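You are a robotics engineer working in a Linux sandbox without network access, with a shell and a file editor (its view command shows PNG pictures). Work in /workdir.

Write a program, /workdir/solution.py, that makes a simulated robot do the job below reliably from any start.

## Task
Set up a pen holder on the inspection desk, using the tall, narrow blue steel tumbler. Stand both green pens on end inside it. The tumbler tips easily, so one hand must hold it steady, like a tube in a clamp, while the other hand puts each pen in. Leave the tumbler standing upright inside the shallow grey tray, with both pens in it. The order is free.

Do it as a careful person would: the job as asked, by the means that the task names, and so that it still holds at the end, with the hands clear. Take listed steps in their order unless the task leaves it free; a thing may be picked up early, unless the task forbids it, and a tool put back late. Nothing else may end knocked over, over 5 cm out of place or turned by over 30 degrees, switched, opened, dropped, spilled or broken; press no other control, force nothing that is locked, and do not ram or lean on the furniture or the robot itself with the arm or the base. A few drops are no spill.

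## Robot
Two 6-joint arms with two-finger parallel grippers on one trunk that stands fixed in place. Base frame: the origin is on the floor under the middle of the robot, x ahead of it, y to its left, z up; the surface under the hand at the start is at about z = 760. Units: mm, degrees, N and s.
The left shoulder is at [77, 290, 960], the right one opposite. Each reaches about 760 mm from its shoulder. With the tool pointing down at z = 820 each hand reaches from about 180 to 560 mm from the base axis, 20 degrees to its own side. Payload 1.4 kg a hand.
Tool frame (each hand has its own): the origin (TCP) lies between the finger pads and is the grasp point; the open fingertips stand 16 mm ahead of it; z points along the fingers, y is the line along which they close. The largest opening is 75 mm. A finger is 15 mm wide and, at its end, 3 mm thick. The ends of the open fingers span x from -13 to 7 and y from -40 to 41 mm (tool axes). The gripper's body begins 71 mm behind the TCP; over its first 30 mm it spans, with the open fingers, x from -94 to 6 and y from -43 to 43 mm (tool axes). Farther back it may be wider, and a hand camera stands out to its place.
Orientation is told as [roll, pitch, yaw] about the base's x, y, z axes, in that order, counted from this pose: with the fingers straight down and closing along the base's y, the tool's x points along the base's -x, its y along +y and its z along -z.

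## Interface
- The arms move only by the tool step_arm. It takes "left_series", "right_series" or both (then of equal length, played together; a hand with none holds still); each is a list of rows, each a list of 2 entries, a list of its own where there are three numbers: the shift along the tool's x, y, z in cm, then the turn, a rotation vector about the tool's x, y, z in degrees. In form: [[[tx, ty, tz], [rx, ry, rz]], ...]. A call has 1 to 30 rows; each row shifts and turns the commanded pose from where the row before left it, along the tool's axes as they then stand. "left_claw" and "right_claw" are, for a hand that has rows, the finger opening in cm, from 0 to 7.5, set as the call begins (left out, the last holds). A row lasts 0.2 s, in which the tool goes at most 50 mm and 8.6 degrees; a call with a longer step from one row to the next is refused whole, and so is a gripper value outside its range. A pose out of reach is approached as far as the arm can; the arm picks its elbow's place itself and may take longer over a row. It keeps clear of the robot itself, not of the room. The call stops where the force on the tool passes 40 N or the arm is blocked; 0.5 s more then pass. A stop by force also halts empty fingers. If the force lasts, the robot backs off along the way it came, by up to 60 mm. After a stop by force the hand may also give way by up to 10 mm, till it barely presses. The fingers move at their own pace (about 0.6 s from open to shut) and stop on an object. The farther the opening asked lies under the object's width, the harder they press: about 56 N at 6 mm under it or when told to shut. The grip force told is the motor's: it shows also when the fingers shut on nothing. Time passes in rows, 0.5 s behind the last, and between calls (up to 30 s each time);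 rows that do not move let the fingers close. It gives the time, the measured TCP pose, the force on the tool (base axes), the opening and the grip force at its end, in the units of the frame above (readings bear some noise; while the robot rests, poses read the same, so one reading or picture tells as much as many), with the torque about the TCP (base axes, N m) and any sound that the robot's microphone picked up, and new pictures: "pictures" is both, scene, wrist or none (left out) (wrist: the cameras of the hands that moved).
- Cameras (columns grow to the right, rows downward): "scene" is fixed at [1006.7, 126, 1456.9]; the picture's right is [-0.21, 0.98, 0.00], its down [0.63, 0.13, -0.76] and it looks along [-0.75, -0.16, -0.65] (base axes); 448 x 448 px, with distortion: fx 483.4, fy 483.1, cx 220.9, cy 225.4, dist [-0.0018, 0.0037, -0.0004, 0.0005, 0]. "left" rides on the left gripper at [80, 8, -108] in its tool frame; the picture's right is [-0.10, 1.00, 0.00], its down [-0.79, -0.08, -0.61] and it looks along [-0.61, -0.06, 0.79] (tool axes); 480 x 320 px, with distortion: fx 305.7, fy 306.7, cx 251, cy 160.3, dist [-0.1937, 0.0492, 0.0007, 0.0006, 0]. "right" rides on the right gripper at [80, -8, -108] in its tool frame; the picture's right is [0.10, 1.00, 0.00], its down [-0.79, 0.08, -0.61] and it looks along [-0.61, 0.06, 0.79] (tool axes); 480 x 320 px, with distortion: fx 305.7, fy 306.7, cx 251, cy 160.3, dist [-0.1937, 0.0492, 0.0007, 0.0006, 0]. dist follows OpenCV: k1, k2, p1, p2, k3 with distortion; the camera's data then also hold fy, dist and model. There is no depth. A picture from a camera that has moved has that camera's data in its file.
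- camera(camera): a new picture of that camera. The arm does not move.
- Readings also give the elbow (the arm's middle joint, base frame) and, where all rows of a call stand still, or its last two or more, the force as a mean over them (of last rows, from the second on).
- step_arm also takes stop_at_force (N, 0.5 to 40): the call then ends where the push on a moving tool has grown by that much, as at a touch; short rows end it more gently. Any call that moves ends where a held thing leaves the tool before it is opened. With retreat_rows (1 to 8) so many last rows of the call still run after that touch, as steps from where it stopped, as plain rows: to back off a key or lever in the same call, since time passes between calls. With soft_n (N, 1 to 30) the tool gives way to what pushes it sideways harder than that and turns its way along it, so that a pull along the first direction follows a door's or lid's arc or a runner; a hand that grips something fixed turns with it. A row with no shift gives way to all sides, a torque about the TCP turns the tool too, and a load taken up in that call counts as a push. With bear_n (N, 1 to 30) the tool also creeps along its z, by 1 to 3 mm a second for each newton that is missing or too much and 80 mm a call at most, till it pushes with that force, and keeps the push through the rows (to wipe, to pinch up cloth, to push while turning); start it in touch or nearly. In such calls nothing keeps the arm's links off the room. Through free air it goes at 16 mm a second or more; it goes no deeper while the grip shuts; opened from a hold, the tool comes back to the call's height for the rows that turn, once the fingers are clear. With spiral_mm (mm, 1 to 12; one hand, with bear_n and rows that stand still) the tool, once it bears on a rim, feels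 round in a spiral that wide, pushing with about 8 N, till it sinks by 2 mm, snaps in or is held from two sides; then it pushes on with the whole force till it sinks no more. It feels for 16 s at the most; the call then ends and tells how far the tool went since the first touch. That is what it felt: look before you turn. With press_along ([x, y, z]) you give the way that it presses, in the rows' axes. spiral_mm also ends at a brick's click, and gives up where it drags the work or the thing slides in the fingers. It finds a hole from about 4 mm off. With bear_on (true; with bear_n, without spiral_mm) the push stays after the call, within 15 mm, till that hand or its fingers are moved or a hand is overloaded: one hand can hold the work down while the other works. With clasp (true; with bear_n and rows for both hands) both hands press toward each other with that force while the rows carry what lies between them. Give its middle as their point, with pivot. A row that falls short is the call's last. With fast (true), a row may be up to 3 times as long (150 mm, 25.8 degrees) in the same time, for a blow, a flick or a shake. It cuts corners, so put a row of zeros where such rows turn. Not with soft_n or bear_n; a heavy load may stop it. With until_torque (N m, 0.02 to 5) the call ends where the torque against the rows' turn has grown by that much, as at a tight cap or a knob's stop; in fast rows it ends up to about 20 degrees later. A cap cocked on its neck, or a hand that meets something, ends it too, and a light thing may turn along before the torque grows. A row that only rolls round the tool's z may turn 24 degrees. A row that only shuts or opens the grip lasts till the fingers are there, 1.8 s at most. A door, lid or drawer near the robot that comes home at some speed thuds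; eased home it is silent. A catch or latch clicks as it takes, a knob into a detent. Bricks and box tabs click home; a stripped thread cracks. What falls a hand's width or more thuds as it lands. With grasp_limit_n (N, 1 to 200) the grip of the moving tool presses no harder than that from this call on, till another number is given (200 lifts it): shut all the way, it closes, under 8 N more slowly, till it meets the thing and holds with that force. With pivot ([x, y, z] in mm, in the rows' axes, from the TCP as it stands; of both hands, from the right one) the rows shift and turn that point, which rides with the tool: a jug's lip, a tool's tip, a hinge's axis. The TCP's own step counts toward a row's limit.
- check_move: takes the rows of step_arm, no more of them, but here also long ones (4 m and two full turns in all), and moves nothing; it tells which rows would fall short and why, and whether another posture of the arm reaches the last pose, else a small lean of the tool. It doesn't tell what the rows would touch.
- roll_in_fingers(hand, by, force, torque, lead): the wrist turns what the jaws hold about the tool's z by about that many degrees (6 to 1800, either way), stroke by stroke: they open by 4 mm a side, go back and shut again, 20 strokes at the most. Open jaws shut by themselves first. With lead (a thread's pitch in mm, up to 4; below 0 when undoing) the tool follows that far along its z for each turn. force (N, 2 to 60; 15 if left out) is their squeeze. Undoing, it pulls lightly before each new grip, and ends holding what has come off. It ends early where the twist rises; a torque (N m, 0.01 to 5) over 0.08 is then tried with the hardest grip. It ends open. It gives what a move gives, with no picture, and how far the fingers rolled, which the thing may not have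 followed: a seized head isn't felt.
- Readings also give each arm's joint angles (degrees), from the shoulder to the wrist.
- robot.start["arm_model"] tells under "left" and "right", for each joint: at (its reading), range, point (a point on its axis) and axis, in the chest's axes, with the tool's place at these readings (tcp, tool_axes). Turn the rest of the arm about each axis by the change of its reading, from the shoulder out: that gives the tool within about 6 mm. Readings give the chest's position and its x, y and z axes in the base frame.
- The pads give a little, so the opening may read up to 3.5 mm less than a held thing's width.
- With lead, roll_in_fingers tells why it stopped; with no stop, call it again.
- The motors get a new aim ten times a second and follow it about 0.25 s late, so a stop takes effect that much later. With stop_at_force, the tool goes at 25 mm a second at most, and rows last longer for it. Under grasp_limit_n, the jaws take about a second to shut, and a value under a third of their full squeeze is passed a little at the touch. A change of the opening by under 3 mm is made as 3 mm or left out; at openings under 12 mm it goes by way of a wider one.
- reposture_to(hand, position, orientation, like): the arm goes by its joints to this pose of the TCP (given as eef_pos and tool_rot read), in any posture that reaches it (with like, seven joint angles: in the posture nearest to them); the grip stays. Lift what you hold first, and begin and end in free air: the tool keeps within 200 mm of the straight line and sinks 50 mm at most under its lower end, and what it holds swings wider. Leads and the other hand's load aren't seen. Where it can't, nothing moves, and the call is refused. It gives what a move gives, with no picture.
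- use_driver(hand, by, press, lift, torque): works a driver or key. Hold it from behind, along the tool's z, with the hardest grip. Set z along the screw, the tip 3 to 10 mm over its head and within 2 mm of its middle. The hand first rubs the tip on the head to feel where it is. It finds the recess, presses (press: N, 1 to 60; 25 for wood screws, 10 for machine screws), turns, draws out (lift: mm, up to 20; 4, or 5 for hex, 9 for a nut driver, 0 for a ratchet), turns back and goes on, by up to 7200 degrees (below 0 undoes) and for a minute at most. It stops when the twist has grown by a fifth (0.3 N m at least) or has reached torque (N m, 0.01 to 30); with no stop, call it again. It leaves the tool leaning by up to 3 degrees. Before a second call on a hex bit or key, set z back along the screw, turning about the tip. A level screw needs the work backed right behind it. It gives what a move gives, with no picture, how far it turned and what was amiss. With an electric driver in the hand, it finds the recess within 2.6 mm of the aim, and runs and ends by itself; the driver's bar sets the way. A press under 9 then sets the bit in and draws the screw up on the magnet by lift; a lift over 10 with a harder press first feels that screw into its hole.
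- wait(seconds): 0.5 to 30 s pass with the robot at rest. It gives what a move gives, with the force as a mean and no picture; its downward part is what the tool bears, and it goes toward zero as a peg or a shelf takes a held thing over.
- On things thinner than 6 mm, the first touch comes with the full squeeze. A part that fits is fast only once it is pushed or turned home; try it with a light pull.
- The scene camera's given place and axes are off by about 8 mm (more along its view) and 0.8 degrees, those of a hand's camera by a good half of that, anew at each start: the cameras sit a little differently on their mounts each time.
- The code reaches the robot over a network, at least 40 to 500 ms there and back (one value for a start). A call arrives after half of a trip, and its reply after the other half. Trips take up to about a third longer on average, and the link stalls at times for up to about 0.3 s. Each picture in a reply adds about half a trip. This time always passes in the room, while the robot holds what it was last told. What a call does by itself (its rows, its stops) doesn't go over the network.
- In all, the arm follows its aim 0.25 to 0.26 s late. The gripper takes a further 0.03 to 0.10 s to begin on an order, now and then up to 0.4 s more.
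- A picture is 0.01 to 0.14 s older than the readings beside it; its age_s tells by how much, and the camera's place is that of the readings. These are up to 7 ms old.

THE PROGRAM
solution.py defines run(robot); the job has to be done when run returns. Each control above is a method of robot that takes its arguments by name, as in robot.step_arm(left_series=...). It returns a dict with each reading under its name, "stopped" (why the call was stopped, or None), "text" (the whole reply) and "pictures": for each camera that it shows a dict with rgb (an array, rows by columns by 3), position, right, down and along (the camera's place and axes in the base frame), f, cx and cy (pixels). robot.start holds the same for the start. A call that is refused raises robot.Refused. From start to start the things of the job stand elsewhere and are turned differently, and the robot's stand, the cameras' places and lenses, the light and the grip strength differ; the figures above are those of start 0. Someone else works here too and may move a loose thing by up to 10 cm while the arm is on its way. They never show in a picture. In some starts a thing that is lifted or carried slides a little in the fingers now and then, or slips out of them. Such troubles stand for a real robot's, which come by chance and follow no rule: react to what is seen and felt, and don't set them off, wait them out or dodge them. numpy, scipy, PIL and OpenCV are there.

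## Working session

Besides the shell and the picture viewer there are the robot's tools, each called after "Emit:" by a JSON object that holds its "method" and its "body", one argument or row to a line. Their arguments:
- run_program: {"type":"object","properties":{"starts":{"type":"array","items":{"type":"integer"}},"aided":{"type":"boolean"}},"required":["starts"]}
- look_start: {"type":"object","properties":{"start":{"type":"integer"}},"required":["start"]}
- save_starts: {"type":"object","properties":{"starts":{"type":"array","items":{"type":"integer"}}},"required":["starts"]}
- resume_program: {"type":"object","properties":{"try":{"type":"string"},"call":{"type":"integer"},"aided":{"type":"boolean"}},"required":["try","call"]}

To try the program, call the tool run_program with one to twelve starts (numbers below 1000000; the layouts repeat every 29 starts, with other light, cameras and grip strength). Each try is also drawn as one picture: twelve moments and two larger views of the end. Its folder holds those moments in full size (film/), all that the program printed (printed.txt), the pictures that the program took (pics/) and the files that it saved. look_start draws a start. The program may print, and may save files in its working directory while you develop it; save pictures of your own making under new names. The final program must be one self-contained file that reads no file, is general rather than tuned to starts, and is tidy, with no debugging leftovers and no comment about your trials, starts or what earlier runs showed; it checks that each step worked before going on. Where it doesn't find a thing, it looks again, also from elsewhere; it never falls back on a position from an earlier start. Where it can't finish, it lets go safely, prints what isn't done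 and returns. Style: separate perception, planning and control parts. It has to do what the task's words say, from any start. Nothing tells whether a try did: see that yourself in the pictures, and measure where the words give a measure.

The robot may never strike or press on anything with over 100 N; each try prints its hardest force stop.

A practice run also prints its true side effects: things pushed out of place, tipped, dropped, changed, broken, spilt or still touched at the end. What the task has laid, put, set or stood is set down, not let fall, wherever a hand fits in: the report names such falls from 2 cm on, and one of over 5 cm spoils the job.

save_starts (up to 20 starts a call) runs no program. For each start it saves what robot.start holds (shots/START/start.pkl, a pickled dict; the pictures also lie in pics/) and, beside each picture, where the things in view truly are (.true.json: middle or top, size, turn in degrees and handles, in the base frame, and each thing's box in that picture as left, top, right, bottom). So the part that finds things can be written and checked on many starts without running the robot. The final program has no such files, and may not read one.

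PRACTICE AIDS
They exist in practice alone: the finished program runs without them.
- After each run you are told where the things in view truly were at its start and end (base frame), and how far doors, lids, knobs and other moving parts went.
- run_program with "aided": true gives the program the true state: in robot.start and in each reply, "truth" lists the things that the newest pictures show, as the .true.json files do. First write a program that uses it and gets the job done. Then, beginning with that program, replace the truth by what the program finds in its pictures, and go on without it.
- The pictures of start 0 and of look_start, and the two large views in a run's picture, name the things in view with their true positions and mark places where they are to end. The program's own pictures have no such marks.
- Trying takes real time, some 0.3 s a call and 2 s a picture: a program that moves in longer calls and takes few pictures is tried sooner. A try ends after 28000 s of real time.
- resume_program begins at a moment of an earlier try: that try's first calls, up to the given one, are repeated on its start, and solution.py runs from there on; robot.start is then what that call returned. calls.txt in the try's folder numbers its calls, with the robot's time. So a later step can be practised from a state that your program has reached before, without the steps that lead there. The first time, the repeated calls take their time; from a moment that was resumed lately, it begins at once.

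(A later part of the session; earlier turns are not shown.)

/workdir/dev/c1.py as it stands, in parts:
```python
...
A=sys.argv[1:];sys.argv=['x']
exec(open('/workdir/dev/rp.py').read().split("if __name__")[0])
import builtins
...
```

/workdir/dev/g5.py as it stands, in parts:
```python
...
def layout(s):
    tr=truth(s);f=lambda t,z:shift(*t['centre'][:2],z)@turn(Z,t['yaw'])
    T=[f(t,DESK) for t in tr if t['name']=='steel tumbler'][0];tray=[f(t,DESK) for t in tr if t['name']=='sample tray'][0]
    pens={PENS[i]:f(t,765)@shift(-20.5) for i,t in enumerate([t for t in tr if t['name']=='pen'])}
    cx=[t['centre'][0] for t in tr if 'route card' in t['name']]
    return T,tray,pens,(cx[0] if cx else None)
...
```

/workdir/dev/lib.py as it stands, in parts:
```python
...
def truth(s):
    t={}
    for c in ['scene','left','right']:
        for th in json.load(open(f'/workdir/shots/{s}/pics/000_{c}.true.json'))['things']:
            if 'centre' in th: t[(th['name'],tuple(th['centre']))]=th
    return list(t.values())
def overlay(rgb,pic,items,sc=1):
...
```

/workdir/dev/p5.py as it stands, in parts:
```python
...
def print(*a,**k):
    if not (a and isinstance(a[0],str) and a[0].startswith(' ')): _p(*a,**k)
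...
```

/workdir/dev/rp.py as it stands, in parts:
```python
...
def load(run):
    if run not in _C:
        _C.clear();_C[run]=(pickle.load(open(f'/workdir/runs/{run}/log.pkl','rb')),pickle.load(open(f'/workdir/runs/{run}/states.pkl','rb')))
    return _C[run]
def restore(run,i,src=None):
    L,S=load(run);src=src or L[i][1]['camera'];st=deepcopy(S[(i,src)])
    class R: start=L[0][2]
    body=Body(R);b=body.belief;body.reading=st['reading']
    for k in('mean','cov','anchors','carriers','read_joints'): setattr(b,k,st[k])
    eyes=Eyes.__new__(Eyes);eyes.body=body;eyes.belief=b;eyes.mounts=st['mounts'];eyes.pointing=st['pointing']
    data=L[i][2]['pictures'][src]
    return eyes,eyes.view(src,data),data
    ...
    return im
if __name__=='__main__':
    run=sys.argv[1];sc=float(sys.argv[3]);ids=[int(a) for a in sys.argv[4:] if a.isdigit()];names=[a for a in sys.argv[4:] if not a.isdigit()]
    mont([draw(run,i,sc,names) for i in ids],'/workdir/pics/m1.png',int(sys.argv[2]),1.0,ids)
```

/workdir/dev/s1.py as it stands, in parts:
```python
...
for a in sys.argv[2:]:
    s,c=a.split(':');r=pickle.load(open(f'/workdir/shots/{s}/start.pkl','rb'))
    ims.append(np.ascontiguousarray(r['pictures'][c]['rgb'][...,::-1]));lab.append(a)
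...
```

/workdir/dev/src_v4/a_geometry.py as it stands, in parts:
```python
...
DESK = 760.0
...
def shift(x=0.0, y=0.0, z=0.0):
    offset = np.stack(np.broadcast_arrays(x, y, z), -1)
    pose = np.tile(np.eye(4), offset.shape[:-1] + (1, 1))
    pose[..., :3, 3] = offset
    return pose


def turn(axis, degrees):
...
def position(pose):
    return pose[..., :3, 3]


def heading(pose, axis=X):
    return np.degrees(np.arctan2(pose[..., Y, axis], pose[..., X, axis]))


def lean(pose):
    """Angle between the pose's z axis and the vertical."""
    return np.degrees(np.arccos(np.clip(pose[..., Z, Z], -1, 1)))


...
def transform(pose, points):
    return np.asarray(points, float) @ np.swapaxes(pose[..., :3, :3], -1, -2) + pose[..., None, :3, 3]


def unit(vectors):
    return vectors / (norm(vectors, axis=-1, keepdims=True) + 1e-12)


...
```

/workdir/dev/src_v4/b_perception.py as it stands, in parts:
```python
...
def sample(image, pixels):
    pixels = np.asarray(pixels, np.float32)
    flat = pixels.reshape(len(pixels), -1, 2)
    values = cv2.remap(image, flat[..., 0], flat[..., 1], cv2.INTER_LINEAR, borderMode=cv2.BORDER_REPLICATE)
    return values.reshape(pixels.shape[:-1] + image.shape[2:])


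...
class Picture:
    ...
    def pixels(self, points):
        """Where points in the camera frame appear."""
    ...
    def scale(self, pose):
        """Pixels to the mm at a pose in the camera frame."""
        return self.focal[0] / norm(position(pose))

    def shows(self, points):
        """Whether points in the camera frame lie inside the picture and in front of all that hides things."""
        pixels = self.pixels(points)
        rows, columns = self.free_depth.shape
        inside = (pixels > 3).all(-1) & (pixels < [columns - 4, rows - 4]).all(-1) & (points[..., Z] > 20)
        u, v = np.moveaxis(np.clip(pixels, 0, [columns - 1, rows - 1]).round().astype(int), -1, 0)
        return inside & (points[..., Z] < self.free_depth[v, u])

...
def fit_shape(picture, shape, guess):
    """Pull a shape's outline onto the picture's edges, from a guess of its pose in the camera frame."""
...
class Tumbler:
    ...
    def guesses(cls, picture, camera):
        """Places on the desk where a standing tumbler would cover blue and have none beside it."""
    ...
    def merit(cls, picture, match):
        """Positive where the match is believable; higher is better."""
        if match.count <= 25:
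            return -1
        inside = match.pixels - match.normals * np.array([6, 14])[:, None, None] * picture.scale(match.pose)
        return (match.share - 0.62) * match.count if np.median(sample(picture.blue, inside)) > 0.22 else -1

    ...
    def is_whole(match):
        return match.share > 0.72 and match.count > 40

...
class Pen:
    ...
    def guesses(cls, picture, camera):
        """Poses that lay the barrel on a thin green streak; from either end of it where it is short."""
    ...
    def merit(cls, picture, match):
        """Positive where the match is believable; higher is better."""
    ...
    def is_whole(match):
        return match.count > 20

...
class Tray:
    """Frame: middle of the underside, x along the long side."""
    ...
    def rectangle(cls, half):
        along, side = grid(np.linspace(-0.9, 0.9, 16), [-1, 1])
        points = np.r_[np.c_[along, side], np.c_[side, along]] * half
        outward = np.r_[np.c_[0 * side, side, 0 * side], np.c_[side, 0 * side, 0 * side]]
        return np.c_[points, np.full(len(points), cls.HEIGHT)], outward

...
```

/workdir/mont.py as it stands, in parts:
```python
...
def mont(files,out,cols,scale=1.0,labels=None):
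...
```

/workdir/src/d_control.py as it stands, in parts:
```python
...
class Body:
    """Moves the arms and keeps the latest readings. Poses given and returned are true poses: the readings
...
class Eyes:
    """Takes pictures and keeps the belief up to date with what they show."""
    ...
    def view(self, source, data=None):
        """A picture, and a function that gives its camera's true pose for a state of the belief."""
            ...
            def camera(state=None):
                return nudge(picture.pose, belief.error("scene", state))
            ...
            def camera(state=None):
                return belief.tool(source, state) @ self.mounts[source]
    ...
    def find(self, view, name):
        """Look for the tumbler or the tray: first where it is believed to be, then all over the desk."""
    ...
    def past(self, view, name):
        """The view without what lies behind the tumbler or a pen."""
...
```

View /workdir/runs/016_start21/film.png

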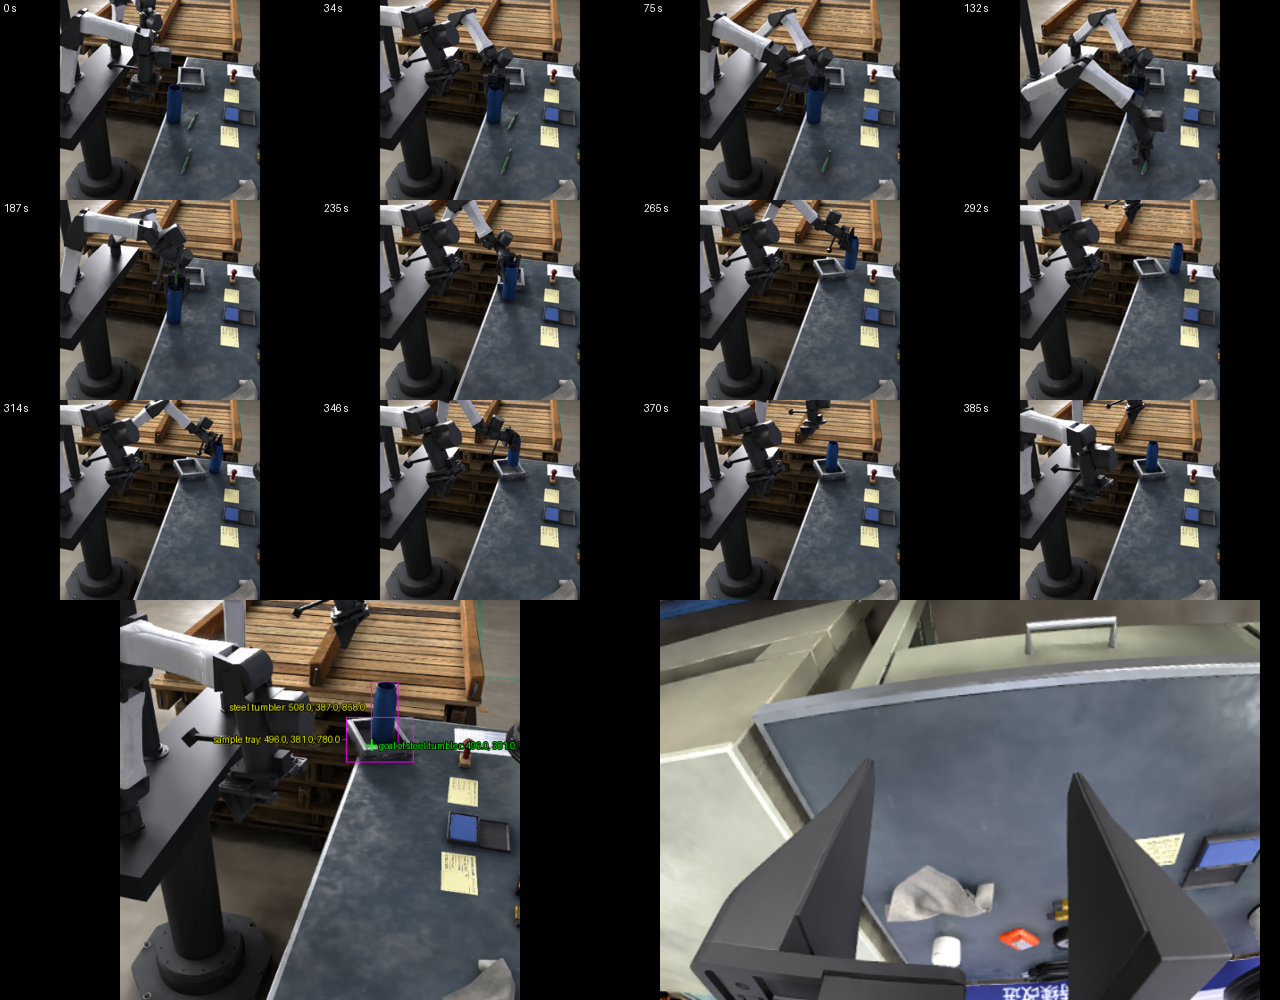

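```bash
cd /workdir && export OMP_NUM_THREADS=1 && sed -n '1,56p' runs/016_start21/trace.txt | cut -c1-160 | grep -v "settle\|pointing"; sed -n '405,428p' runs/016_start21/trace.txt | cut -c1-160 | grep -v "settle\|pointing"; sed -n '536,556p' runs/016_start21/trace.txt | cut -c1-160| grep -v "settle\|pointing"
```

```text
  mount left [-3.6 -3.1 -3.2 -0.   0.1 -0.1] 0.9333333333333333
  mount right [ 1.1  0.4  4.8 -0.3 -0.1  0.1] 0.9888888888888889
      adopt tumbler [503.2 -87.6 760. ]
      fuse tumbler share 1.00/122 surprise 3 
      adopt pen 1 [ 591.  -108.3  765. ]
      fuse pen 1 share 1.00/36 surprise 2 
      adopt pen 2 [ 599.3 -365.4  765. ]
      fuse pen 2 share 1.00/36 surprise 1 
      gone? tumbler False 33.2
      fuse pen 2 share 1.00/36 surprise 8 
      gone? pen 1 False 9.5
      fuse tumbler share 0.96/45 surprise 4 
      gone? pen 1 False 5.8
      gone? pen 2 False 11.1
    #1 camera scene ('mbler', 498, -100, 850, -161, 0) ('pen', 601, -345, 765, 84, 0) ('pen', 590, -89, 765, 79, 0) (' tray', 524, 271, 780, -81, 0)
      fuse tumbler share 0.99/121 surprise 3 
      fuse pen 2 share 1.00/36 surprise 1 
      fuse pen 1 share 1.00/36 surprise 2 
    #2 r n8 {'right_claw': 3.6} t 5.2 [365.3, -378.4, 1073.7] F [0.7, 0.8, -1.8] w 36.0 0.0 
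    #3 l n9 {'left_claw': 7.5} t 7.6 [382.3, 208.2, 1016.0] F [-2.5, -0.1, -2.3] w 75.0 0.0 
    #4 camera left ('mbler', 498, -100, 850, -161, 0) ('pen', 601, -345, 765, 84, 0) ('pen', 590, -89, 765, 79, 0) (' tray', 524, 271, 780, -81, 0)
      fuse tumbler share 1.00/39 surprise 7 
      adopt tray [519.3 274.  760. ]
      fuse tray share 0.98/51 surprise 2 
      fuse pen 1 share 1.00/27 surprise 2 
      gone? pen 2 False 5.9
    #5 camera scene ('mbler', 498, -100, 850, -161, 0) ('pen', 601, -345, 765, 84, 0) ('pen', 590, -89, 765, 79, 0) (' tray', 524, 271, 780, -81, 0)
      fuse tumbler share 1.00/122 surprise 4 
      gone? tray False 6.8
      fuse pen 2 share 1.00/36 surprise 1 
      fuse pen 1 share 1.00/36 surprise 2 
    #6 l n15 {'left_claw': 7.5} t 12.7 [397.9, 60.5, 993.7] F [2.5, -2.5, 1.5] w 75.0 0.0 
    #7 camera left ('mbler', 498, -100, 850, -161, 0) ('pen', 601, -345, 765, 84, 0) ('pen', 590, -89, 765, 79, 0) (' tray', 524, 271, 780, -81, 0)
      fuse tumbler share 0.99/125 surprise 20 
      fuse tray share 0.77/49 surprise 4638068 REFUSED
      adopt tray [ 338.  -541.4  760. ]
      fuse tray share 0.77/49 surprise 22 
      fuse pen 1 share 1.00/29 surprise 6 
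      gone? pen 2 False 5.0
    #8 l n8 {'left_claw': 7.5} t 15.5 [481.7, 8.0, 942.3] F [-5.1, 1.4, -0.6] w 75.0 0.0 
    #9 camera left ('mbler', 498, -100, 850, -161, 0) ('pen', 601, -345, 765, 84, 0) ('pen', 590, -89, 765, 79, 0) (' tray', 524, 271, 780, -81, 0)
      fuse tumbler share 0.99/90 surprise 6 
    #10 l n8  t 17.8 [492.1, -46.6, 904.7] F [0.9, 0.2, 1.6] w 75.0 0.2 
    #11 l n3  t 19.0 [488.6, -45.7, 899.4] F [4.9, -1.9, 0.3] w 75.0 0.0 
      fuse tumbler share 1.00/99 surprise 2 
      gone? tray False 8.7
    #146 r n10 {'right_claw': 7.5} t 210.1 [316.2, -280.6, 1011.9] F [3.9, 0.0, 2.5] w 74.6 0.1 
    #147 camera right ('mbler', 499, -102, 850, -161, 0) ('pen', 493, -102, 833, -88, 101) (' tray', 524, 271, 780, -81, 0)
      fuse tumbler share 0.88/105 surprise 6 
      gone? tray False 11.4
    #148 camera scene ('mbler', 499, -102, 850, -161, 0) ('pen', 493, -102, 833, -88, 101) (' tray', 524, 271, 780, -81, 0)
      fuse tumbler share 1.00/99 surprise 2 
      fuse tray share 0.73/47 surprise 1132440 REFUSED
      adopt tray [631.3 431.3 760. ]
      fuse tray share 0.73/47 surprise 8 
    #149 r n10 {'right_claw': 3.6} t 213.9 [367.7, -379.0, 1081.7] F [-0.7, 0.8, -1.7] w 35.7 0.1 
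      carried [ 493.2 -102.3  759.4] 0.0 grasp [  4.6   0.6 113.5]
    #150 l n6  t 215.8 [491.2, -111.1, 894.3] F [0.6, -0.3, -3.2] w 65.9 51.1 
    #151 l n6  t 217.6 [488.0, -109.2, 896.1] F [6.0, -4.4, -4.8] w 65.9 50.2 
    #152 l n5  t 219.2 [489.2, -110.1, 899.5] F [0.6, 0.1, -4.2] w 65.9 50.2 
    #153 camera scene ('mbler', 494, -98, 855, -160, 3) ('pen', 487, -97, 838, -94, 98) (' tray', 524, 271, 780, -81, 0)
      fuse tumbler share 1.00/106 surprise 3 
      fuse tray share 0.69/44 surprise 11 
      carried [485.1 -98.2 765.8] 3.0 grasp [  4.5  -0.6 113.9]
      touched -19.685906768616974
    #190 l n4 {'left_claw': 7.5} t 285.1 [642.6, 429.3, 895.6] F [-4.63, -1.49, 2.67] w 75.0 0.0 
    #191 l n11  t 287.9 [574.9, 434.4, 894.3] F [3.3, 0.7, -1.3] w 75.0 0.1 
    #192 l n16 {'left_claw': 3.6} t 291.7 [370.9, 382.8, 1083.0] F [0.4, 1.1, -1.3] w 36.0 0.1 
    #193 camera scene ('mbler', 649, 423, 850, -81, 0) ('pen', 648, 416, 833, -8, 101) (' tray', 496, 381, 780, -64, 0)
      fuse tumbler share 0.94/115 surprise 30 REFUSED
      fuse tumbler share 0.95/116 surprise 30 REFUSED
      adopt tumbler [642.  399.1 768. ]
      fuse tumbler share 0.95/116 surprise 10 
      gone? tray False 0.8
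    #194 l n8 {'left_claw': 7.5} t 294.5 [369.6, 288.7, 1023.6] F [-2.3, 0.4, -0.7] w 75.0 0.2 
    #195 camera left ('mbler', 649, 423, 850, -81, 0) (' tray', 496, 381, 780, -64, 0)
      fuse tumbler share 1.00/54 surprise 6 
      fuse tray share 0.98/52 surprise 50923 REFUSED
      adopt tray [498.2 375.2 760. ]
      fuse tray share 0.98/52 surprise 22 
    #196 camera scene ('mbler', 649, 423, 850, -81, 0) (' tray', 496, 381, 780, -64, 0)
      fuse tumbler share 0.93/114 surprise 9 
      gone? tray False 2.5
    #197 l n9 {'left_claw': 7.5} t 298.2 [475.6, 454.0, 994.3] F [-3.1, -2.0, -0.8] w 75.0 0.2 
    #198 camera left ('mbler', 649, 423, 850, -81, 0) (' tray', 496, 381, 780, -64, 0)
```

```bash
cd /workdir && export OMP_NUM_THREADS=1 && cat > dev/t1.py <<'EOF'
import sys
a=sys.argv[1:];sys.argv=['x']
exec(open('/workdir/dev/rp.py').read().split("if __name__")[0])
ims=[]
for x in a:
    r,i=x.split(':');run=r.replace('_','_start');i=int(i)
    eyes,v,data=restore(run,i);v=eyes.past(v,'tumbler')
    G=Tray.guesses(v.picture,v.camera());items=[]
    tr=[t for t in load(run)[0][i][2].get('truth',[]) if t['name']=='sample tray' and 'centre' in t]
    if tr: G.append(shift(*tr[0]['centre'][:2],DESK)@turn(Z,tr[0]['yaw']))
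    for g in G:
        m=fit_shape(v.picture,Tray,inv(v.camera())@g)
        if m is None: print(x,position(g),None);continue
        P=v.camera()@m.pose
        print(x,position(g),position(P),round(lean(P),1),'share %.2f/%d merit %.1f'%(m.share,m.count,Tray.merit(v.picture,m)),Tray.is_whole(m))
        if Tray.merit(v.picture,m)>0 or g is G[-1]: items.append((Tray,m))
    ims.append(overlay(data['rgb'],v.picture,items,1.5))
H=max(i.shape[0] for i in ims);W=max(i.shape[1] for i in ims)
ims=[cv2.copyMakeBorder(i,0,H-i.shape[0],0,W-i.shape[1],cv2.BORDER_CONSTANT) for i in ims]
mont(ims,'/workdir/pics/m1.png',min(3,len(ims)),1.0,a)
EOF
python3 dev/t1.py 016_21:1 016_21:7 016_21:148
```

```text
016_21:1 [522. 274. 760.] [521.4 288.5 751.6] 0.5 share 1.00/64 merit -16.4 True
016_21:1 [534. 460. 760.] [533.6 460.8 760.8] 1.4 share 0.81/52 merit -1.0 True
016_21:1 [558. 433. 760.] [556.8 439.7 756.5] 0.3 share 0.75/48 merit -5.5 True
016_21:1 [524. 271. 760.] [521.5 287.2 752.3] 0.6 share 1.00/64 merit -16.4 True
016_21:7 [738.  13. 760.] [752.9   7.8 744.1] 3.6 share 0.71/42 merit -9.8 False
016_21:7 [ 306. -137.  760.] [ 305.8 -112.6  770.5] 6.7 share 0.78/32 merit -19.2 False
016_21:7 [ 342. -584.  760.] [ 342.8 -596.5  751.6] 2.7 share 0.78/50 merit 5.9 True
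016_21:7 [524. 271. 760.] None
016_21:148 [633. 433. 760.] [631.2 409.7 770.9] 2.1 share 0.67/43 merit 0.4 False
016_21:148 [ 366. -131.  760.] [ 375.1 -147.5  772.8] 2.1 share 0.67/38 merit -1.0 False
016_21:148 [ 369. -188.  760.] [ 368.8 -157.5  735.8] 1.3 share 0.62/40 merit -10.2 False
016_21:148 [524. 271. 760.] [517.2 271.1 761.4] 0.7 share 1.00/31 merit -5.5 False
```

View /workdir/pics/m1.png

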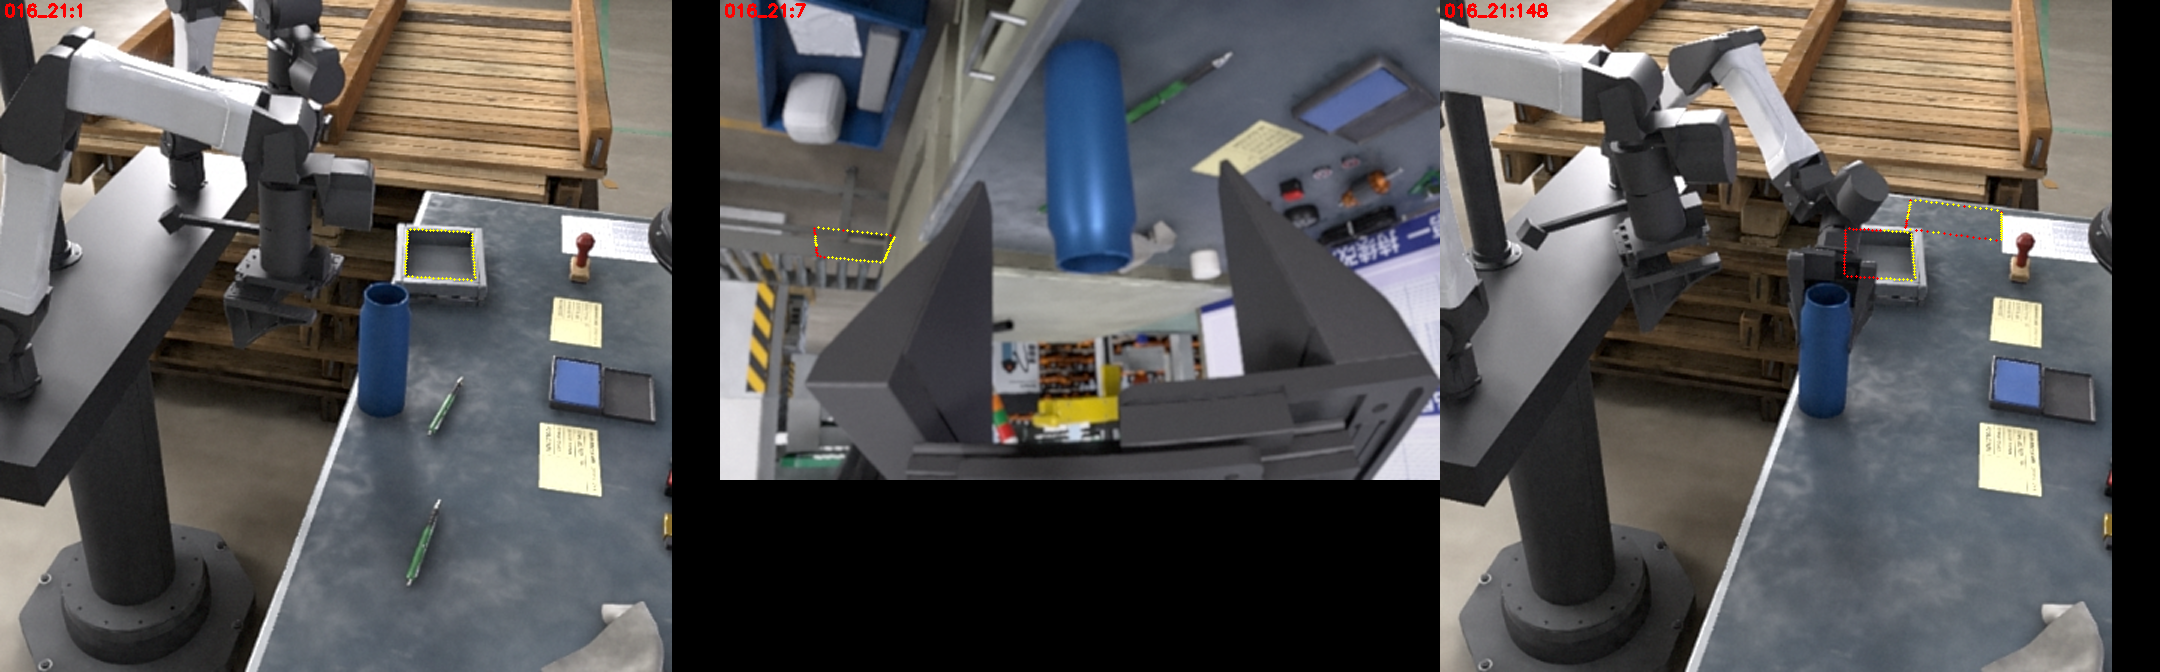

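```bash
cd /workdir && export OMP_NUM_THREADS=1 OPENBLAS_NUM_THREADS=1 && cat > dev/t2.py <<'EOF'
# dataset of tray candidates
import sys
part=int(sys.argv[1]);sys.argv=['x']
exec(open('/workdir/dev/rp.py').read().split("if __name__")[0])
import builtins
_p=builtins.print;builtins.print=lambda *a,**k:None
def rec(tag,v,T,extra):
    out=[]
    G=[(g,'g') for g in Tray.guesses(v.picture,v.camera())]+[(g,'t') for g in extra]
    for g,kind in G:
        m=fit_shape(v.picture,Tray,inv(v.camera())@g)
        if m is None or m.count<15: continue
        P=v.camera()@m.pose;pic=v.picture
        sight=position(P)-position(v.camera());p=position(P)+sight*(DESK-P[2,3])/sight[2]
        dy=(heading(P)-T[2]+90)%180-90
        true=norm(p[:2]-T[:2])<45 and abs(dy)<15
        cols={}
        for name,pts in dict(rim=Tray.rectangle((Tray.INNER+Tray.OUTER)/2)[0],i3=Tray.rectangle(.3*Tray.INNER)[0],i7=Tray.rectangle(.7*Tray.INNER)[0],i9=Tray.rectangle(Tray.INNER-7)[0],out=Tray.rectangle(Tray.OUTER+9)[0]).items():
            q=transform(m.pose,pts);cols[name]=(2*np.log(sample(pic.colour,pic.pixels(q)[:,None])[:,0]),pic.shows(q))
        out.append(dict(tag=tag,kind=kind,true=true,p=p,P=P,share=m.share,count=m.count,merit=Tray.merit(pic,m),whole=Tray.is_whole(m),cols=cols,
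            sides=[np.sum(m.points[:,a]==w*Tray.INNER[a]) for a in (0,1) for w in(-1,1)],scale=pic.scale(m.pose),dip=-unit(sight)[2],err=norm(p[:2]-T[:2])))
    return out
D=[]
runs=sorted(glob.glob('/workdir/runs/01[2-6]_*'))
for d in runs[part::2]:
    run=os.path.basename(d);L,S=load(run);T=None
    for i in range(len(L)):
        for t in L[i][2].get('truth',[]):
            if t['name']=='sample tray' and 'centre' in t and T is None: T=np.array([*t['centre'][:2],t['yaw']])
    for (i,s) in sorted(S):
        if s not in L[i][2].get('pictures',{}): continue
        for t in L[i][2].get('truth',[]):
            if t['name']=='sample tray' and 'centre' in t: T=np.array([*t['centre'][:2],t['yaw']])
        eyes,v,data=restore(run,i,s);v=eyes.past(v,'tumbler')
        D+=rec((run,i,s),v,T,[shift(*T[:2],DESK)@turn(Z,T[2])])
    _p(run,len(D),flush=True)
for s in range(40)[part::2]:
    class R: start=pickle.load(open(f'/workdir/shots/{s}/start.pkl','rb'))
    eyes=Eyes(Body(R));t=[t for t in truth(s) if t['name']=='sample tray'][0];T=np.array([*t['centre'][:2],t['yaw']])
    for c in('scene','left','right'):
        v=eyes.view(c,R.start['pictures'][c]);eyes.find(v,'tumbler');v=eyes.past(v,'tumbler')
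        D+=rec((f's{s}',0,c),v,T,[shift(*T[:2],DESK)@turn(Z,T[2])])
pickle.dump(D,open(f'/workdir/dev/tray{part}.pkl','wb'))
EOF
time (python3 dev/t2.py 0 > /tmp/a.txt & python3 dev/t2.py 1 > /tmp/b.txt; wait); tail -n2 /tmp/a.txt /tmp/b.txt
```

```text
==> /tmp/a.txt <==
016_start24 2670
016_start27 2918

==> /tmp/b.txt <==
016_start23 2665
016_start25 2823
real	7m1.760s
user	13m6.601s
sys	0m21.095s
```

```bash
cd /workdir && cat > dev/t3.py <<'EOF'
import pickle,numpy as np
np.set_printoptions(precision=2,suppress=True,linewidth=220)
D=pickle.load(open('/workdir/dev/tray0.pkl','rb'))+pickle.load(open('/workdir/dev/tray1.pkl','rb'))
def feats(d):
    c={k:v[s] for k,(v,s) in d['cols'].items()}
    if len(c['rim'])<20 or len(c['i3'])+len(c['i7'])<20: return None
    paint=np.median(c['rim'],0);rim=c['rim']-paint;ins=np.r_[c['i3'],c['i7']]-paint
    both=d['cols']['rim'][1]&d['cols']['i9'][1]
    step=(d['cols']['rim'][0]-d['cols']['i9'][0])[both].mean(1)
    return dict(share=d['share'],count=d['count'],ptp=np.ptp(paint),level=paint.mean(),even=np.mean((np.ptp(rim,axis=1)<.08)&(abs(rim.mean(1))<.35)),
      rimhue=np.mean(np.ptp(rim,axis=1)<.08),inhue=np.mean(np.ptp(ins,axis=1)<.1),inhue2=np.mean(np.ptp(ins,axis=1)<.16),inlev=np.median(ins.mean(1)),step=np.median(step) if len(step) else 0,step20=np.percentile(step,20) if len(step) else 0,
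      scale=d['scale'],dip=d['dip'],lean=np.degrees(np.arccos(d['P'][2,2])),dz=abs(d['P'][2,3]-760),side0=min(d['sides']),side1=sorted(d['sides'])[1])
for d in D: d['f']=feats(d)
D=[d for d in D if d['f']]
if __name__=='__main__':
    T=[d for d in D if d['true'] and d['count']>=30];F=[d for d in D if not d['true'] and d['count']>=30 and d['share']>.6 and d['kind']=='g']
    print(len(T),len(F),'accepted true',sum(d['merit']>0 for d in T),'false',sum(d['merit']>0 for d in F),'false whole',sum(d['merit']>0 and d['whole'] for d in F))
    for k in T[0]['f']: print(f'{k:7}',np.percentile([d['f'][k] for d in T],[0,1,5,25,50,75,95,99,100]),np.percentile([d['f'][k] for d in F],[0,1,5,25,50,75,95,99,100]))
    for d in F:
        if d['merit']>0: print(d['tag'],d['p'],round(d['err']),d['whole'],{k:round(float(v),2) for k,v in d['f'].items()})
EOF
python3 dev/t3.py | cut -c1-330 | head -50
```

```text
1626 2422 accepted true 1440 false 388 false whole 54
share   [0.48 0.67 0.73 0.91 0.98 1.   1.   1.   1.  ] [0.6  0.61 0.62 0.68 0.76 0.86 0.97 1.   1.  ]
count   [30. 31. 35. 46. 55. 63. 64. 64. 64.] [30. 30. 32. 38. 43. 49. 60. 62. 64.]
ptp     [0.   0.01 0.01 0.03 0.04 0.06 0.12 0.14 0.26] [0.   0.01 0.01 0.06 0.16 0.37 0.64 0.72 1.22]
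level   [4.53 4.63 4.65 4.84 4.93 5.02 5.23 5.33 5.37] [3.11 3.5  3.62 4.19 4.52 4.77 4.99 5.12 5.55]
even    [0.   0.64 0.83 0.98 1.   1.   1.   1.   1.  ] [0.   0.   0.02 0.28 0.5  0.72 0.98 1.   1.  ]
rimhue  [0.02 0.77 0.97 1.   1.   1.   1.   1.   1.  ] [0.   0.   0.02 0.38 0.62 0.83 1.   1.   1.  ]
inhue   [0.03 0.31 0.7  0.95 1.   1.   1.   1.   1.  ] [0.   0.   0.   0.13 0.44 0.88 1.   1.   1.  ]
inhue2  [0.13 0.59 0.94 1.   1.   1.   1.   1.   1.  ] [0.   0.   0.04 0.41 0.66 1.   1.   1.   1.  ]
inlev   [-1.82 -1.46 -1.15 -0.47 -0.31 -0.21 -0.15 -0.07  0.03] [-2.72 -1.82 -1.44 -0.7  -0.32 -0.05  0.09  0.21  0.71]
step    [0.06 0.27 0.39 0.47 0.63 0.85 1.11 1.35 1.74] [-0.15  0.04  0.11  0.26  0.43  0.72  1.16  1.45  2.4 ]
step20  [-0.37 -0.06  0.03  0.22  0.29  0.34  0.59  0.85  1.4 ] [-1.49 -0.24 -0.1   0.01  0.09  0.19  0.58  0.76  1.64]
scale   [0.35 0.36 0.36 0.44 0.52 0.57 0.74 0.83 0.88] [0.29 0.33 0.35 0.43 0.48 0.55 0.7  0.79 1.68]
dip     [0.3  0.44 0.51 0.66 0.79 0.85 0.95 0.96 0.96] [0.07 0.11 0.14 0.42 0.69 0.84 0.94 0.97 0.97]
lean    [ 0.03  0.11  0.2   0.39  0.7   1.45  4.21  9.5  16.47] [ 0.16  0.34  0.73  2.1   3.5   5.4   8.6  10.83 17.32]
dz      [ 0.    0.04  0.21  1.31  2.76  5.7  19.08 26.94 42.74] [ 0.    0.12  0.58  3.59 10.33 21.36 62.85 69.34 77.99]
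side0   [ 0.  0.  0.  5.  9. 15. 16. 16. 16.] [ 0.  0.  0.  1.  4.  7. 14. 15. 16.]
side1   [ 2.    2.    6.25 10.   14.   16.   16.   16.   16.  ] [ 0.  2.  5.  8. 11. 13. 15. 16. 16.]
('012_start1', 15, 'left') [ 729.57 -445.45  760.  ] 892 False {'share': 0.61, 'count': 39.0, 'ptp': 0.11, 'level': 5.2, 'even': 0.61, 'rimhue': 0.64, 'inhue': 0.85, 'inhue2': 1.0, 'inlev': -0.43, 'step': 0.21, 'step20': 0.02, 'scale': 0.41, 'dip': 0.1, 'lean': 4.36, 'dz': 1.59, 'side0': 4.0, 'side1': 6.0}
('012_start1', 15, 'left') [ 723.25 -441.86  760.  ] 886 False {'share': 0.67, 'count': 43.0, 'ptp': 0.12, 'level': 5.14, 'even': 0.67, 'rimhue': 0.72, 'inhue': 0.82, 'inhue2': 1.0, 'inlev': -0.45, 'step': 0.32, 'step20': 0.05, 'scale': 0.4, 'dip': 0.1, 'lean': 2.26, 'dz': 0.83, 'side0': 6.0, 'side1': 9.0}
('012_start13', 0, 'scene') [569.78 261.92 760.  ] 26 False {'share': 0.63, 'count': 39.0, 'ptp': 0.11, 'level': 4.76, 'even': 0.63, 'rimhue': 0.71, 'inhue': 0.92, 'inhue2': 0.98, 'inlev': -0.57, 'step': 0.36, 'step20': -0.0, 'scale': 0.35, 'dip': 0.65, 'lean': 4.6, 'dz': 3.49, 'side0': 3.0, 'side1': 7.0}
('012_start13', 5, 'left') [ 340.07 -408.27  760.  ] 696 False {'share': 0.7, 'count': 45.0, 'ptp': 0.14, 'level': 4.5, 'even': 0.63, 'rimhue': 0.68, 'inhue': 1.0, 'inhue2': 1.0, 'inlev': -0.12, 'step': 0.33, 'step20': 0.02, 'scale': 0.53, 'dip': 0.32, 'lean': 1.79, 'dz': 4.72, 'side0': 3.0, 'side1': 12.0}
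('012_start13', 161, 'scene') [610.64 391.08 760.  ] 150 False {'share': 0.87, 'count': 33.0, 'ptp': 0.11, 'level': 4.81, 'even': 0.66, 'rimhue': 0.97, 'inhue': 0.86, 'inhue2': 1.0, 'inlev': -0.21, 'step': 0.25, 'step20': 0.1, 'scale': 0.32, 'dip': 0.6, 'lean': 1.41, 'dz': 1.05, 'side0': 0.0, 'side1': 2.0}
('012_start13', 202, 'left') [514.05 245.29 760.  ] 32 False {'share': 0.82, 'count': 41.0, 'ptp': 0.05, 'level': 4.57, 'even': 0.69, 'rimhue': 0.76, 'inhue': 0.9, 'inhue2': 0.97, 'inlev': -0.33, 'step': 0.44, 'step20': 0.37, 'scale': 0.7, 'dip': 0.84, 'lean': 0.92, 'dz': 16.36, 'side0': 1.0, 'side1': 11.0}
('013_start16', 0, 'scene') [434.95 279.38 760.  ] 39 False {'share': 0.61, 'count': 39.0, 'ptp': 0.01, 'level': 4.84, 'even': 0.66, 'rimhue': 0.82, 'inhue': 0.98, 'inhue2': 1.0, 'inlev': -0.41, 'step': 0.73, 'step20': 0.02, 'scale': 0.49, 'dip': 0.71, 'lean': 4.85, 'dz': 5.44, 'side0': 1.0, 'side1': 11.0}
('013_start16', 6, 'left') [ 255.   -556.07  760.  ] 820 True {'share': 0.76, 'count': 41.0, 'ptp': 0.05, 'level': 4.5, 'even': 0.9, 'rimhue': 0.98, 'inhue': 1.0, 'inhue2': 1.0, 'inlev': -0.07, 'step': -0.03, 'step20': -0.51, 'scale': 0.42, 'dip': 0.26, 'lean': 1.88, 'dz': 10.61, 'side0': 6.0, 'side1': 8.0}
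('013_start16', 11, 'left') [ 557.74 -469.32  760.  ] 733 False {'share': 0.97, 'count': 30.0, 'ptp': 0.04, 'level': 4.77, 'even': 0.83, 'rimhue': 0.93, 'inhue': 1.0, 'inhue2': 1.0, 'inlev': -0.7, 'step': 0.66, 'step20': 0.24, 'scale': 0.56, 'dip': 0.15, 'lean': 8.64, 'dz': 7.32, 'side0': 0.0, 'side1': 6.0}
('013_start16', 13, 'left') [ 576.19 -476.34  760.  ] 744 False {'share': 1.0, 'count': 35.0, 'ptp': 0.06, 'level': 4.85, 'even': 0.85, 'rimhue': 0.85, 'inhue': 1.0, 'inhue2': 1.0, 'inlev': -0.73, 'step': 0.33, 'step20': 0.17, 'scale': 0.6, 'dip': 0.16, 'lean': 5.99, 'dz': 0.63, 'side0': 0.0, 'side1': 6.0}
('013_start16', 22, 'scene') [436.07 279.14 760.  ] 39 False {'share': 0.61, 'count': 39.0, 'ptp': 0.01, 'level': 4.86, 'even': 0.66, 'rimhue': 0.82, 'inhue': 1.0, 'inhue2': 1.0, 'inlev': -0.45, 'step': 0.8, 'step20': 0.02, 'scale': 0.49, 'dip': 0.72, 'lean': 5.07, 'dz': 11.82, 'side0': 1.0, 'side1': 11.0}
('013_start16', 43, 'scene') [436.21 277.33 760.  ] 38 False {'share': 0.61, 'count': 39.0, 'ptp': 0.01, 'level': 4.85, 'even': 0.66, 'rimhue': 0.82, 'inhue': 0.99, 'inhue2': 1.0, 'inlev': -0.44, 'step': 0.82, 'step20': 0.02, 'scale': 0.49, 'dip': 0.72, 'lean': 4.58, 'dz': 13.0, 'side0': 1.0, 'side1': 11.0}
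('013_start16', 58, 'scene') [439.71 270.82 760.  ] 36 False {'share': 0.67, 'count': 43.0, 'ptp': 0.0, 'level': 4.86, 'even': 0.65, 'rimhue': 0.81, 'inhue': 1.0, 'inhue2': 1.0, 'inlev': -0.28, 'step': 0.75, 'step20': 0.02, 'scale': 0.52, 'dip': 0.72, 'lean': 1.5, 'dz': 15.74, 'side0': 3.0, 'side1': 11.0}
('013_start16', 63, 'scene') [434.93 275.76 760.  ] 36 False {'share': 0.61, 'count': 39.0, 'ptp': 0.0, 'level': 4.85, 'even': 0.66, 'rimhue': 0.82, 'inhue': 1.0, 'inhue2': 1.0, 'inlev': -0.44, 'step': 0.82, 'step20': 0.02, 'scale': 0.49, 'dip': 0.72, 'lean': 4.56, 'dz': 14.9, 'side0': 1.0, 'side1': 11.0}
('013_start16', 82, 'scene') [434.37 275.67 760.  ] 35 False {'share': 0.61, 'count': 39.0, 'ptp': 0.01, 'level': 4.86, 'even': 0.66, 'rimhue': 0.82, 'inhue': 1.0, 'inhue2': 1.0, 'inlev': -0.44, 'step': 0.82, 'step20': 0.02, 'scale': 0.49, 'dip': 0.72, 'lean': 4.62, 'dz': 15.73, 'side0': 1.0, 'side1': 11.0}
('013_start16', 105, 'scene') [434.3  275.11 760.  ] 35 False {'share': 0.61, 'count': 39.0, 'ptp': 0.01, 'level': 4.85, 'even': 0.66, 'rimhue': 0.82, 'inhue': 1.0, 'inhue2': 1.0, 'inlev': -0.44, 'step': 0.81, 'step20': 0.02, 'scale': 0.49, 'dip': 0.72, 'lean': 4.46, 'dz': 13.57, 'side0': 1.0, 'side1': 11.0}
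('013_start16', 123, 'scene') [433.99 274.56 760.  ] 34 False {'share': 0.61, 'count': 39.0, 'ptp': 0.01, 'level': 4.85, 'even': 0.66, 'rimhue': 0.82, 'inhue': 1.0, 'inhue2': 1.0, 'inlev': -0.43, 'step': 0.79, 'step20': 0.02, 'scale': 0.49, 'dip': 0.72, 'lean': 4.5, 'dz': 13.78, 'side0': 1.0, 'side1': 11.0}
('013_start16', 128, 'scene') [433.24 274.37 760.  ] 34 False {'share': 0.61, 'count': 39.0, 'ptp': 0.01, 'level': 4.85, 'even': 0.66, 'rimhue': 0.82, 'inhue': 1.0, 'inhue2': 1.0, 'inlev': -0.44, 'step': 0.81, 'step20': 0.02, 'scale': 0.49, 'dip': 0.72, 'lean': 4.33, 'dz': 14.98, 'side0': 1.0, 'side1': 11.0}
('013_start16', 131, 'scene') [433.38 274.45 760.  ] 34 False {'share': 0.61, 'count': 39.0, 'ptp': 0.01, 'level': 4.86, 'even': 0.66, 'rimhue': 0.81, 'inhue': 1.0, 'inhue2': 1.0, 'inlev': -0.44, 'step': 0.79, 'step20': 0.03, 'scale': 0.49, 'dip': 0.72, 'lean': 4.65, 'dz': 15.98, 'side0': 1.0, 'side1': 11.0}
('013_start16', 145, 'scene') [433.21 274.22 760.  ] 34 False {'share': 0.61, 'count': 39.0, 'ptp': 0.01, 'level': 4.85, 'even': 0.66, 'rimhue': 0.82, 'inhue': 1.0, 'inhue2': 1.0, 'inlev': -0.43, 'step': 0.81, 'step20': 0.02, 'scale': 0.49, 'dip': 0.72, 'lean': 4.36, 'dz': 14.79, 'side0': 1.0, 'side1': 11.0}
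('013_start16', 149, 'scene') [433.19 273.97 760.  ] 33 False {'share': 0.61, 'count': 39.0, 'ptp': 0.0, 'level': 4.85, 'even': 0.66, 'rimhue': 0.82, 'inhue': 1.0, 'inhue2': 1.0, 'inlev': -0.44, 'step': 0.8, 'step20': 0.02, 'scale': 0.5, 'dip': 0.72, 'lean': 4.52, 'dz': 12.37, 'side0': 1.0, 'side1': 11.0}
('013_start16', 151, 'scene') [433.   273.78 760.  ] 33 False {'share': 0.61, 'count': 39.0, 'ptp': 0.0, 'level': 4.85, 'even': 0.66, 'rimhue': 0.82, 'inhue': 1.0, 'inhue2': 1.0, 'inlev': -0.43, 'step': 0.8, 'step20': 0.02, 'scale': 0.5, 'dip': 0.72, 'lean': 4.27, 'dz': 12.3, 'side0': 1.0, 'side1': 11.0}
('013_start16', 154, 'scene') [433.33 273.42 760.  ] 33 False {'share': 0.62, 'count': 40.0, 'ptp': 0.01, 'level': 4.83, 'even': 0.66, 'rimhue': 0.82, 'inhue': 1.0, 'inhue2': 1.0, 'inlev': -0.42, 'step': 0.74, 'step20': 0.02, 'scale': 0.5, 'dip': 0.72, 'lean': 4.39, 'dz': 10.77, 'side0': 1.0, 'side1': 11.0}
('013_start16', 156, 'scene') [433.23 273.73 760.  ] 33 False {'share': 0.61, 'count': 39.0, 'ptp': 0.01, 'level': 4.82, 'even': 0.66, 'rimhue': 0.82, 'inhue': 1.0, 'inhue2': 1.0, 'inlev': -0.41, 'step': 0.72, 'step20': 0.01, 'scale': 0.49, 'dip': 0.72, 'lean': 4.48, 'dz': 14.24, 'side0': 1.0, 'side1': 11.0}
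('013_start16', 158, 'scene') [433.59 273.54 760.  ] 33 False {'share': 0.61, 'count': 39.0, 'ptp': 0.01, 'level': 4.81, 'even': 0.66, 'rimhue': 0.82, 'inhue': 1.0, 'inhue2': 1.0, 'inlev': -0.41, 'step': 0.72, 'step20': 0.01, 'scale': 0.49, 'dip': 0.72, 'lean': 4.76, 'dz': 15.02, 'side0': 1.0, 'side1': 11.0}
('013_start16', 161, 'scene') [436.99 268.49 760.  ] 32 False {'share': 0.66, 'count': 42.0, 'ptp': 0.01, 'level': 4.8, 'even': 0.63, 'rimhue': 0.81, 'inhue': 1.0, 'inhue2': 1.0, 'inlev': -0.24, 'step': 0.73, 'step20': 0.02, 'scale': 0.52, 'dip': 0.72, 'lean': 1.58, 'dz': 11.47, 'side0': 2.0, 'side1': 11.0}
('013_start16', 164, 'scene') [436.76 268.33 760.  ] 32 False {'share': 0.66, 'count': 42.0, 'ptp': 0.01, 'level': 4.81, 'even': 0.63, 'rimhue': 0.81, 'inhue': 1.0, 'inhue2': 1.0, 'inlev': -0.25, 'step': 0.76, 'step20': 0.02, 'scale': 0.52, 'dip': 0.72, 'lean': 1.73, 'dz': 10.49, 'side0': 2.0, 'side1': 11.0}
('013_start16', 167, 'scene') [436.98 268.05 760.  ] 32 False {'share': 0.7, 'count': 40.0, 'ptp': 0.01, 'level': 4.84, 'even': 0.65, 'rimhue': 0.76, 'inhue': 1.0, 'inhue2': 1.0, 'inlev': -0.28, 'step': 0.87, 'step20': 0.01, 'scale': 0.52, 'dip': 0.72, 'lean': 2.05, 'dz': 12.9, 'side0': 3.0, 'side1': 11.0}
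('013_start16', 183, 'left') [393.77 271.08 760.  ] 28 False {'share': 0.73, 'count': 32.0, 'ptp': 0.14, 'level': 4.65, 'even': 0.83, 'rimhue': 0.93, 'inhue': 0.84, 'inhue2': 0.9, 'inlev': -0.6, 'step': 0.91, 'step20': 0.19, 'scale': 0.77, 'dip': 0.86, 'lean': 5.62, 'dz': 8.94, 'side0': 1.0, 'side1': 7.0}
('013_start22', 0, 'scene') [528.72 256.98 760.  ] 41 False {'share': 0.73, 'count': 46.0, 'ptp': 0.01, 'level': 4.94, 'even': 0.67, 'rimhue': 0.75, 'inhue': 1.0, 'inhue2': 1.0, 'inlev': -0.07, 'step': 0.4, 'step20': -0.1, 'scale': 0.74, 'dip': 0.8, 'lean': 2.27, 'dz': 17.38, 'side0': 1.0, 'side1': 14.0}
('013_start22', 17, 'scene') [520.98 245.47 760.  ] 36 False {'share': 0.7, 'count': 45.0, 'ptp': 0.01, 'level': 4.89, 'even': 0.67, 'rimhue': 0.78, 'inhue': 1.0, 'inhue2': 1.0, 'inlev': -0.06, 'step': 0.34, 'step20': -0.03, 'scale': 0.7, 'dip': 0.8, 'lean': 1.9, 'dz': 1.79, 'side0': 0.0, 'side1': 13.0}
('013_start22', 36, 'scene') [522.03 247.56 760.  ] 36 False {'share': 0.69, 'count': 44.0, 'ptp': 0.02, 'level': 4.86, 'even': 0.66, 'rimhue': 0.76, 'inhue': 1.0, 'inhue2': 1.0, 'inlev': -0.05, 'step': 0.34, 'step20': -0.04, 'scale': 0.71, 'dip': 0.8, 'lean': 1.22, 'dz': 2.46, 'side0': 0.0, 'side1': 13.0}Traceback (most recent call last):
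  File "/workdir/dev/t3.py", line 20, in <module>
    if d['merit']>0: print(d['tag'],d['p'],round(d['err']),d['whole'],{k:round(float(v),2) for k,v in d['f'].items()})
                     ~~~~~^^^^^^^^^^^^^^^^^^^^^^^^^^^^^^^^^^^^^^^^^^^^^^^^^^^^^^^^^^^^^^^^^^^^^^^^^^^^^^^^^^^^^^^^^^^^
BrokenPipeError: [Errno 32] Broken pipe
```

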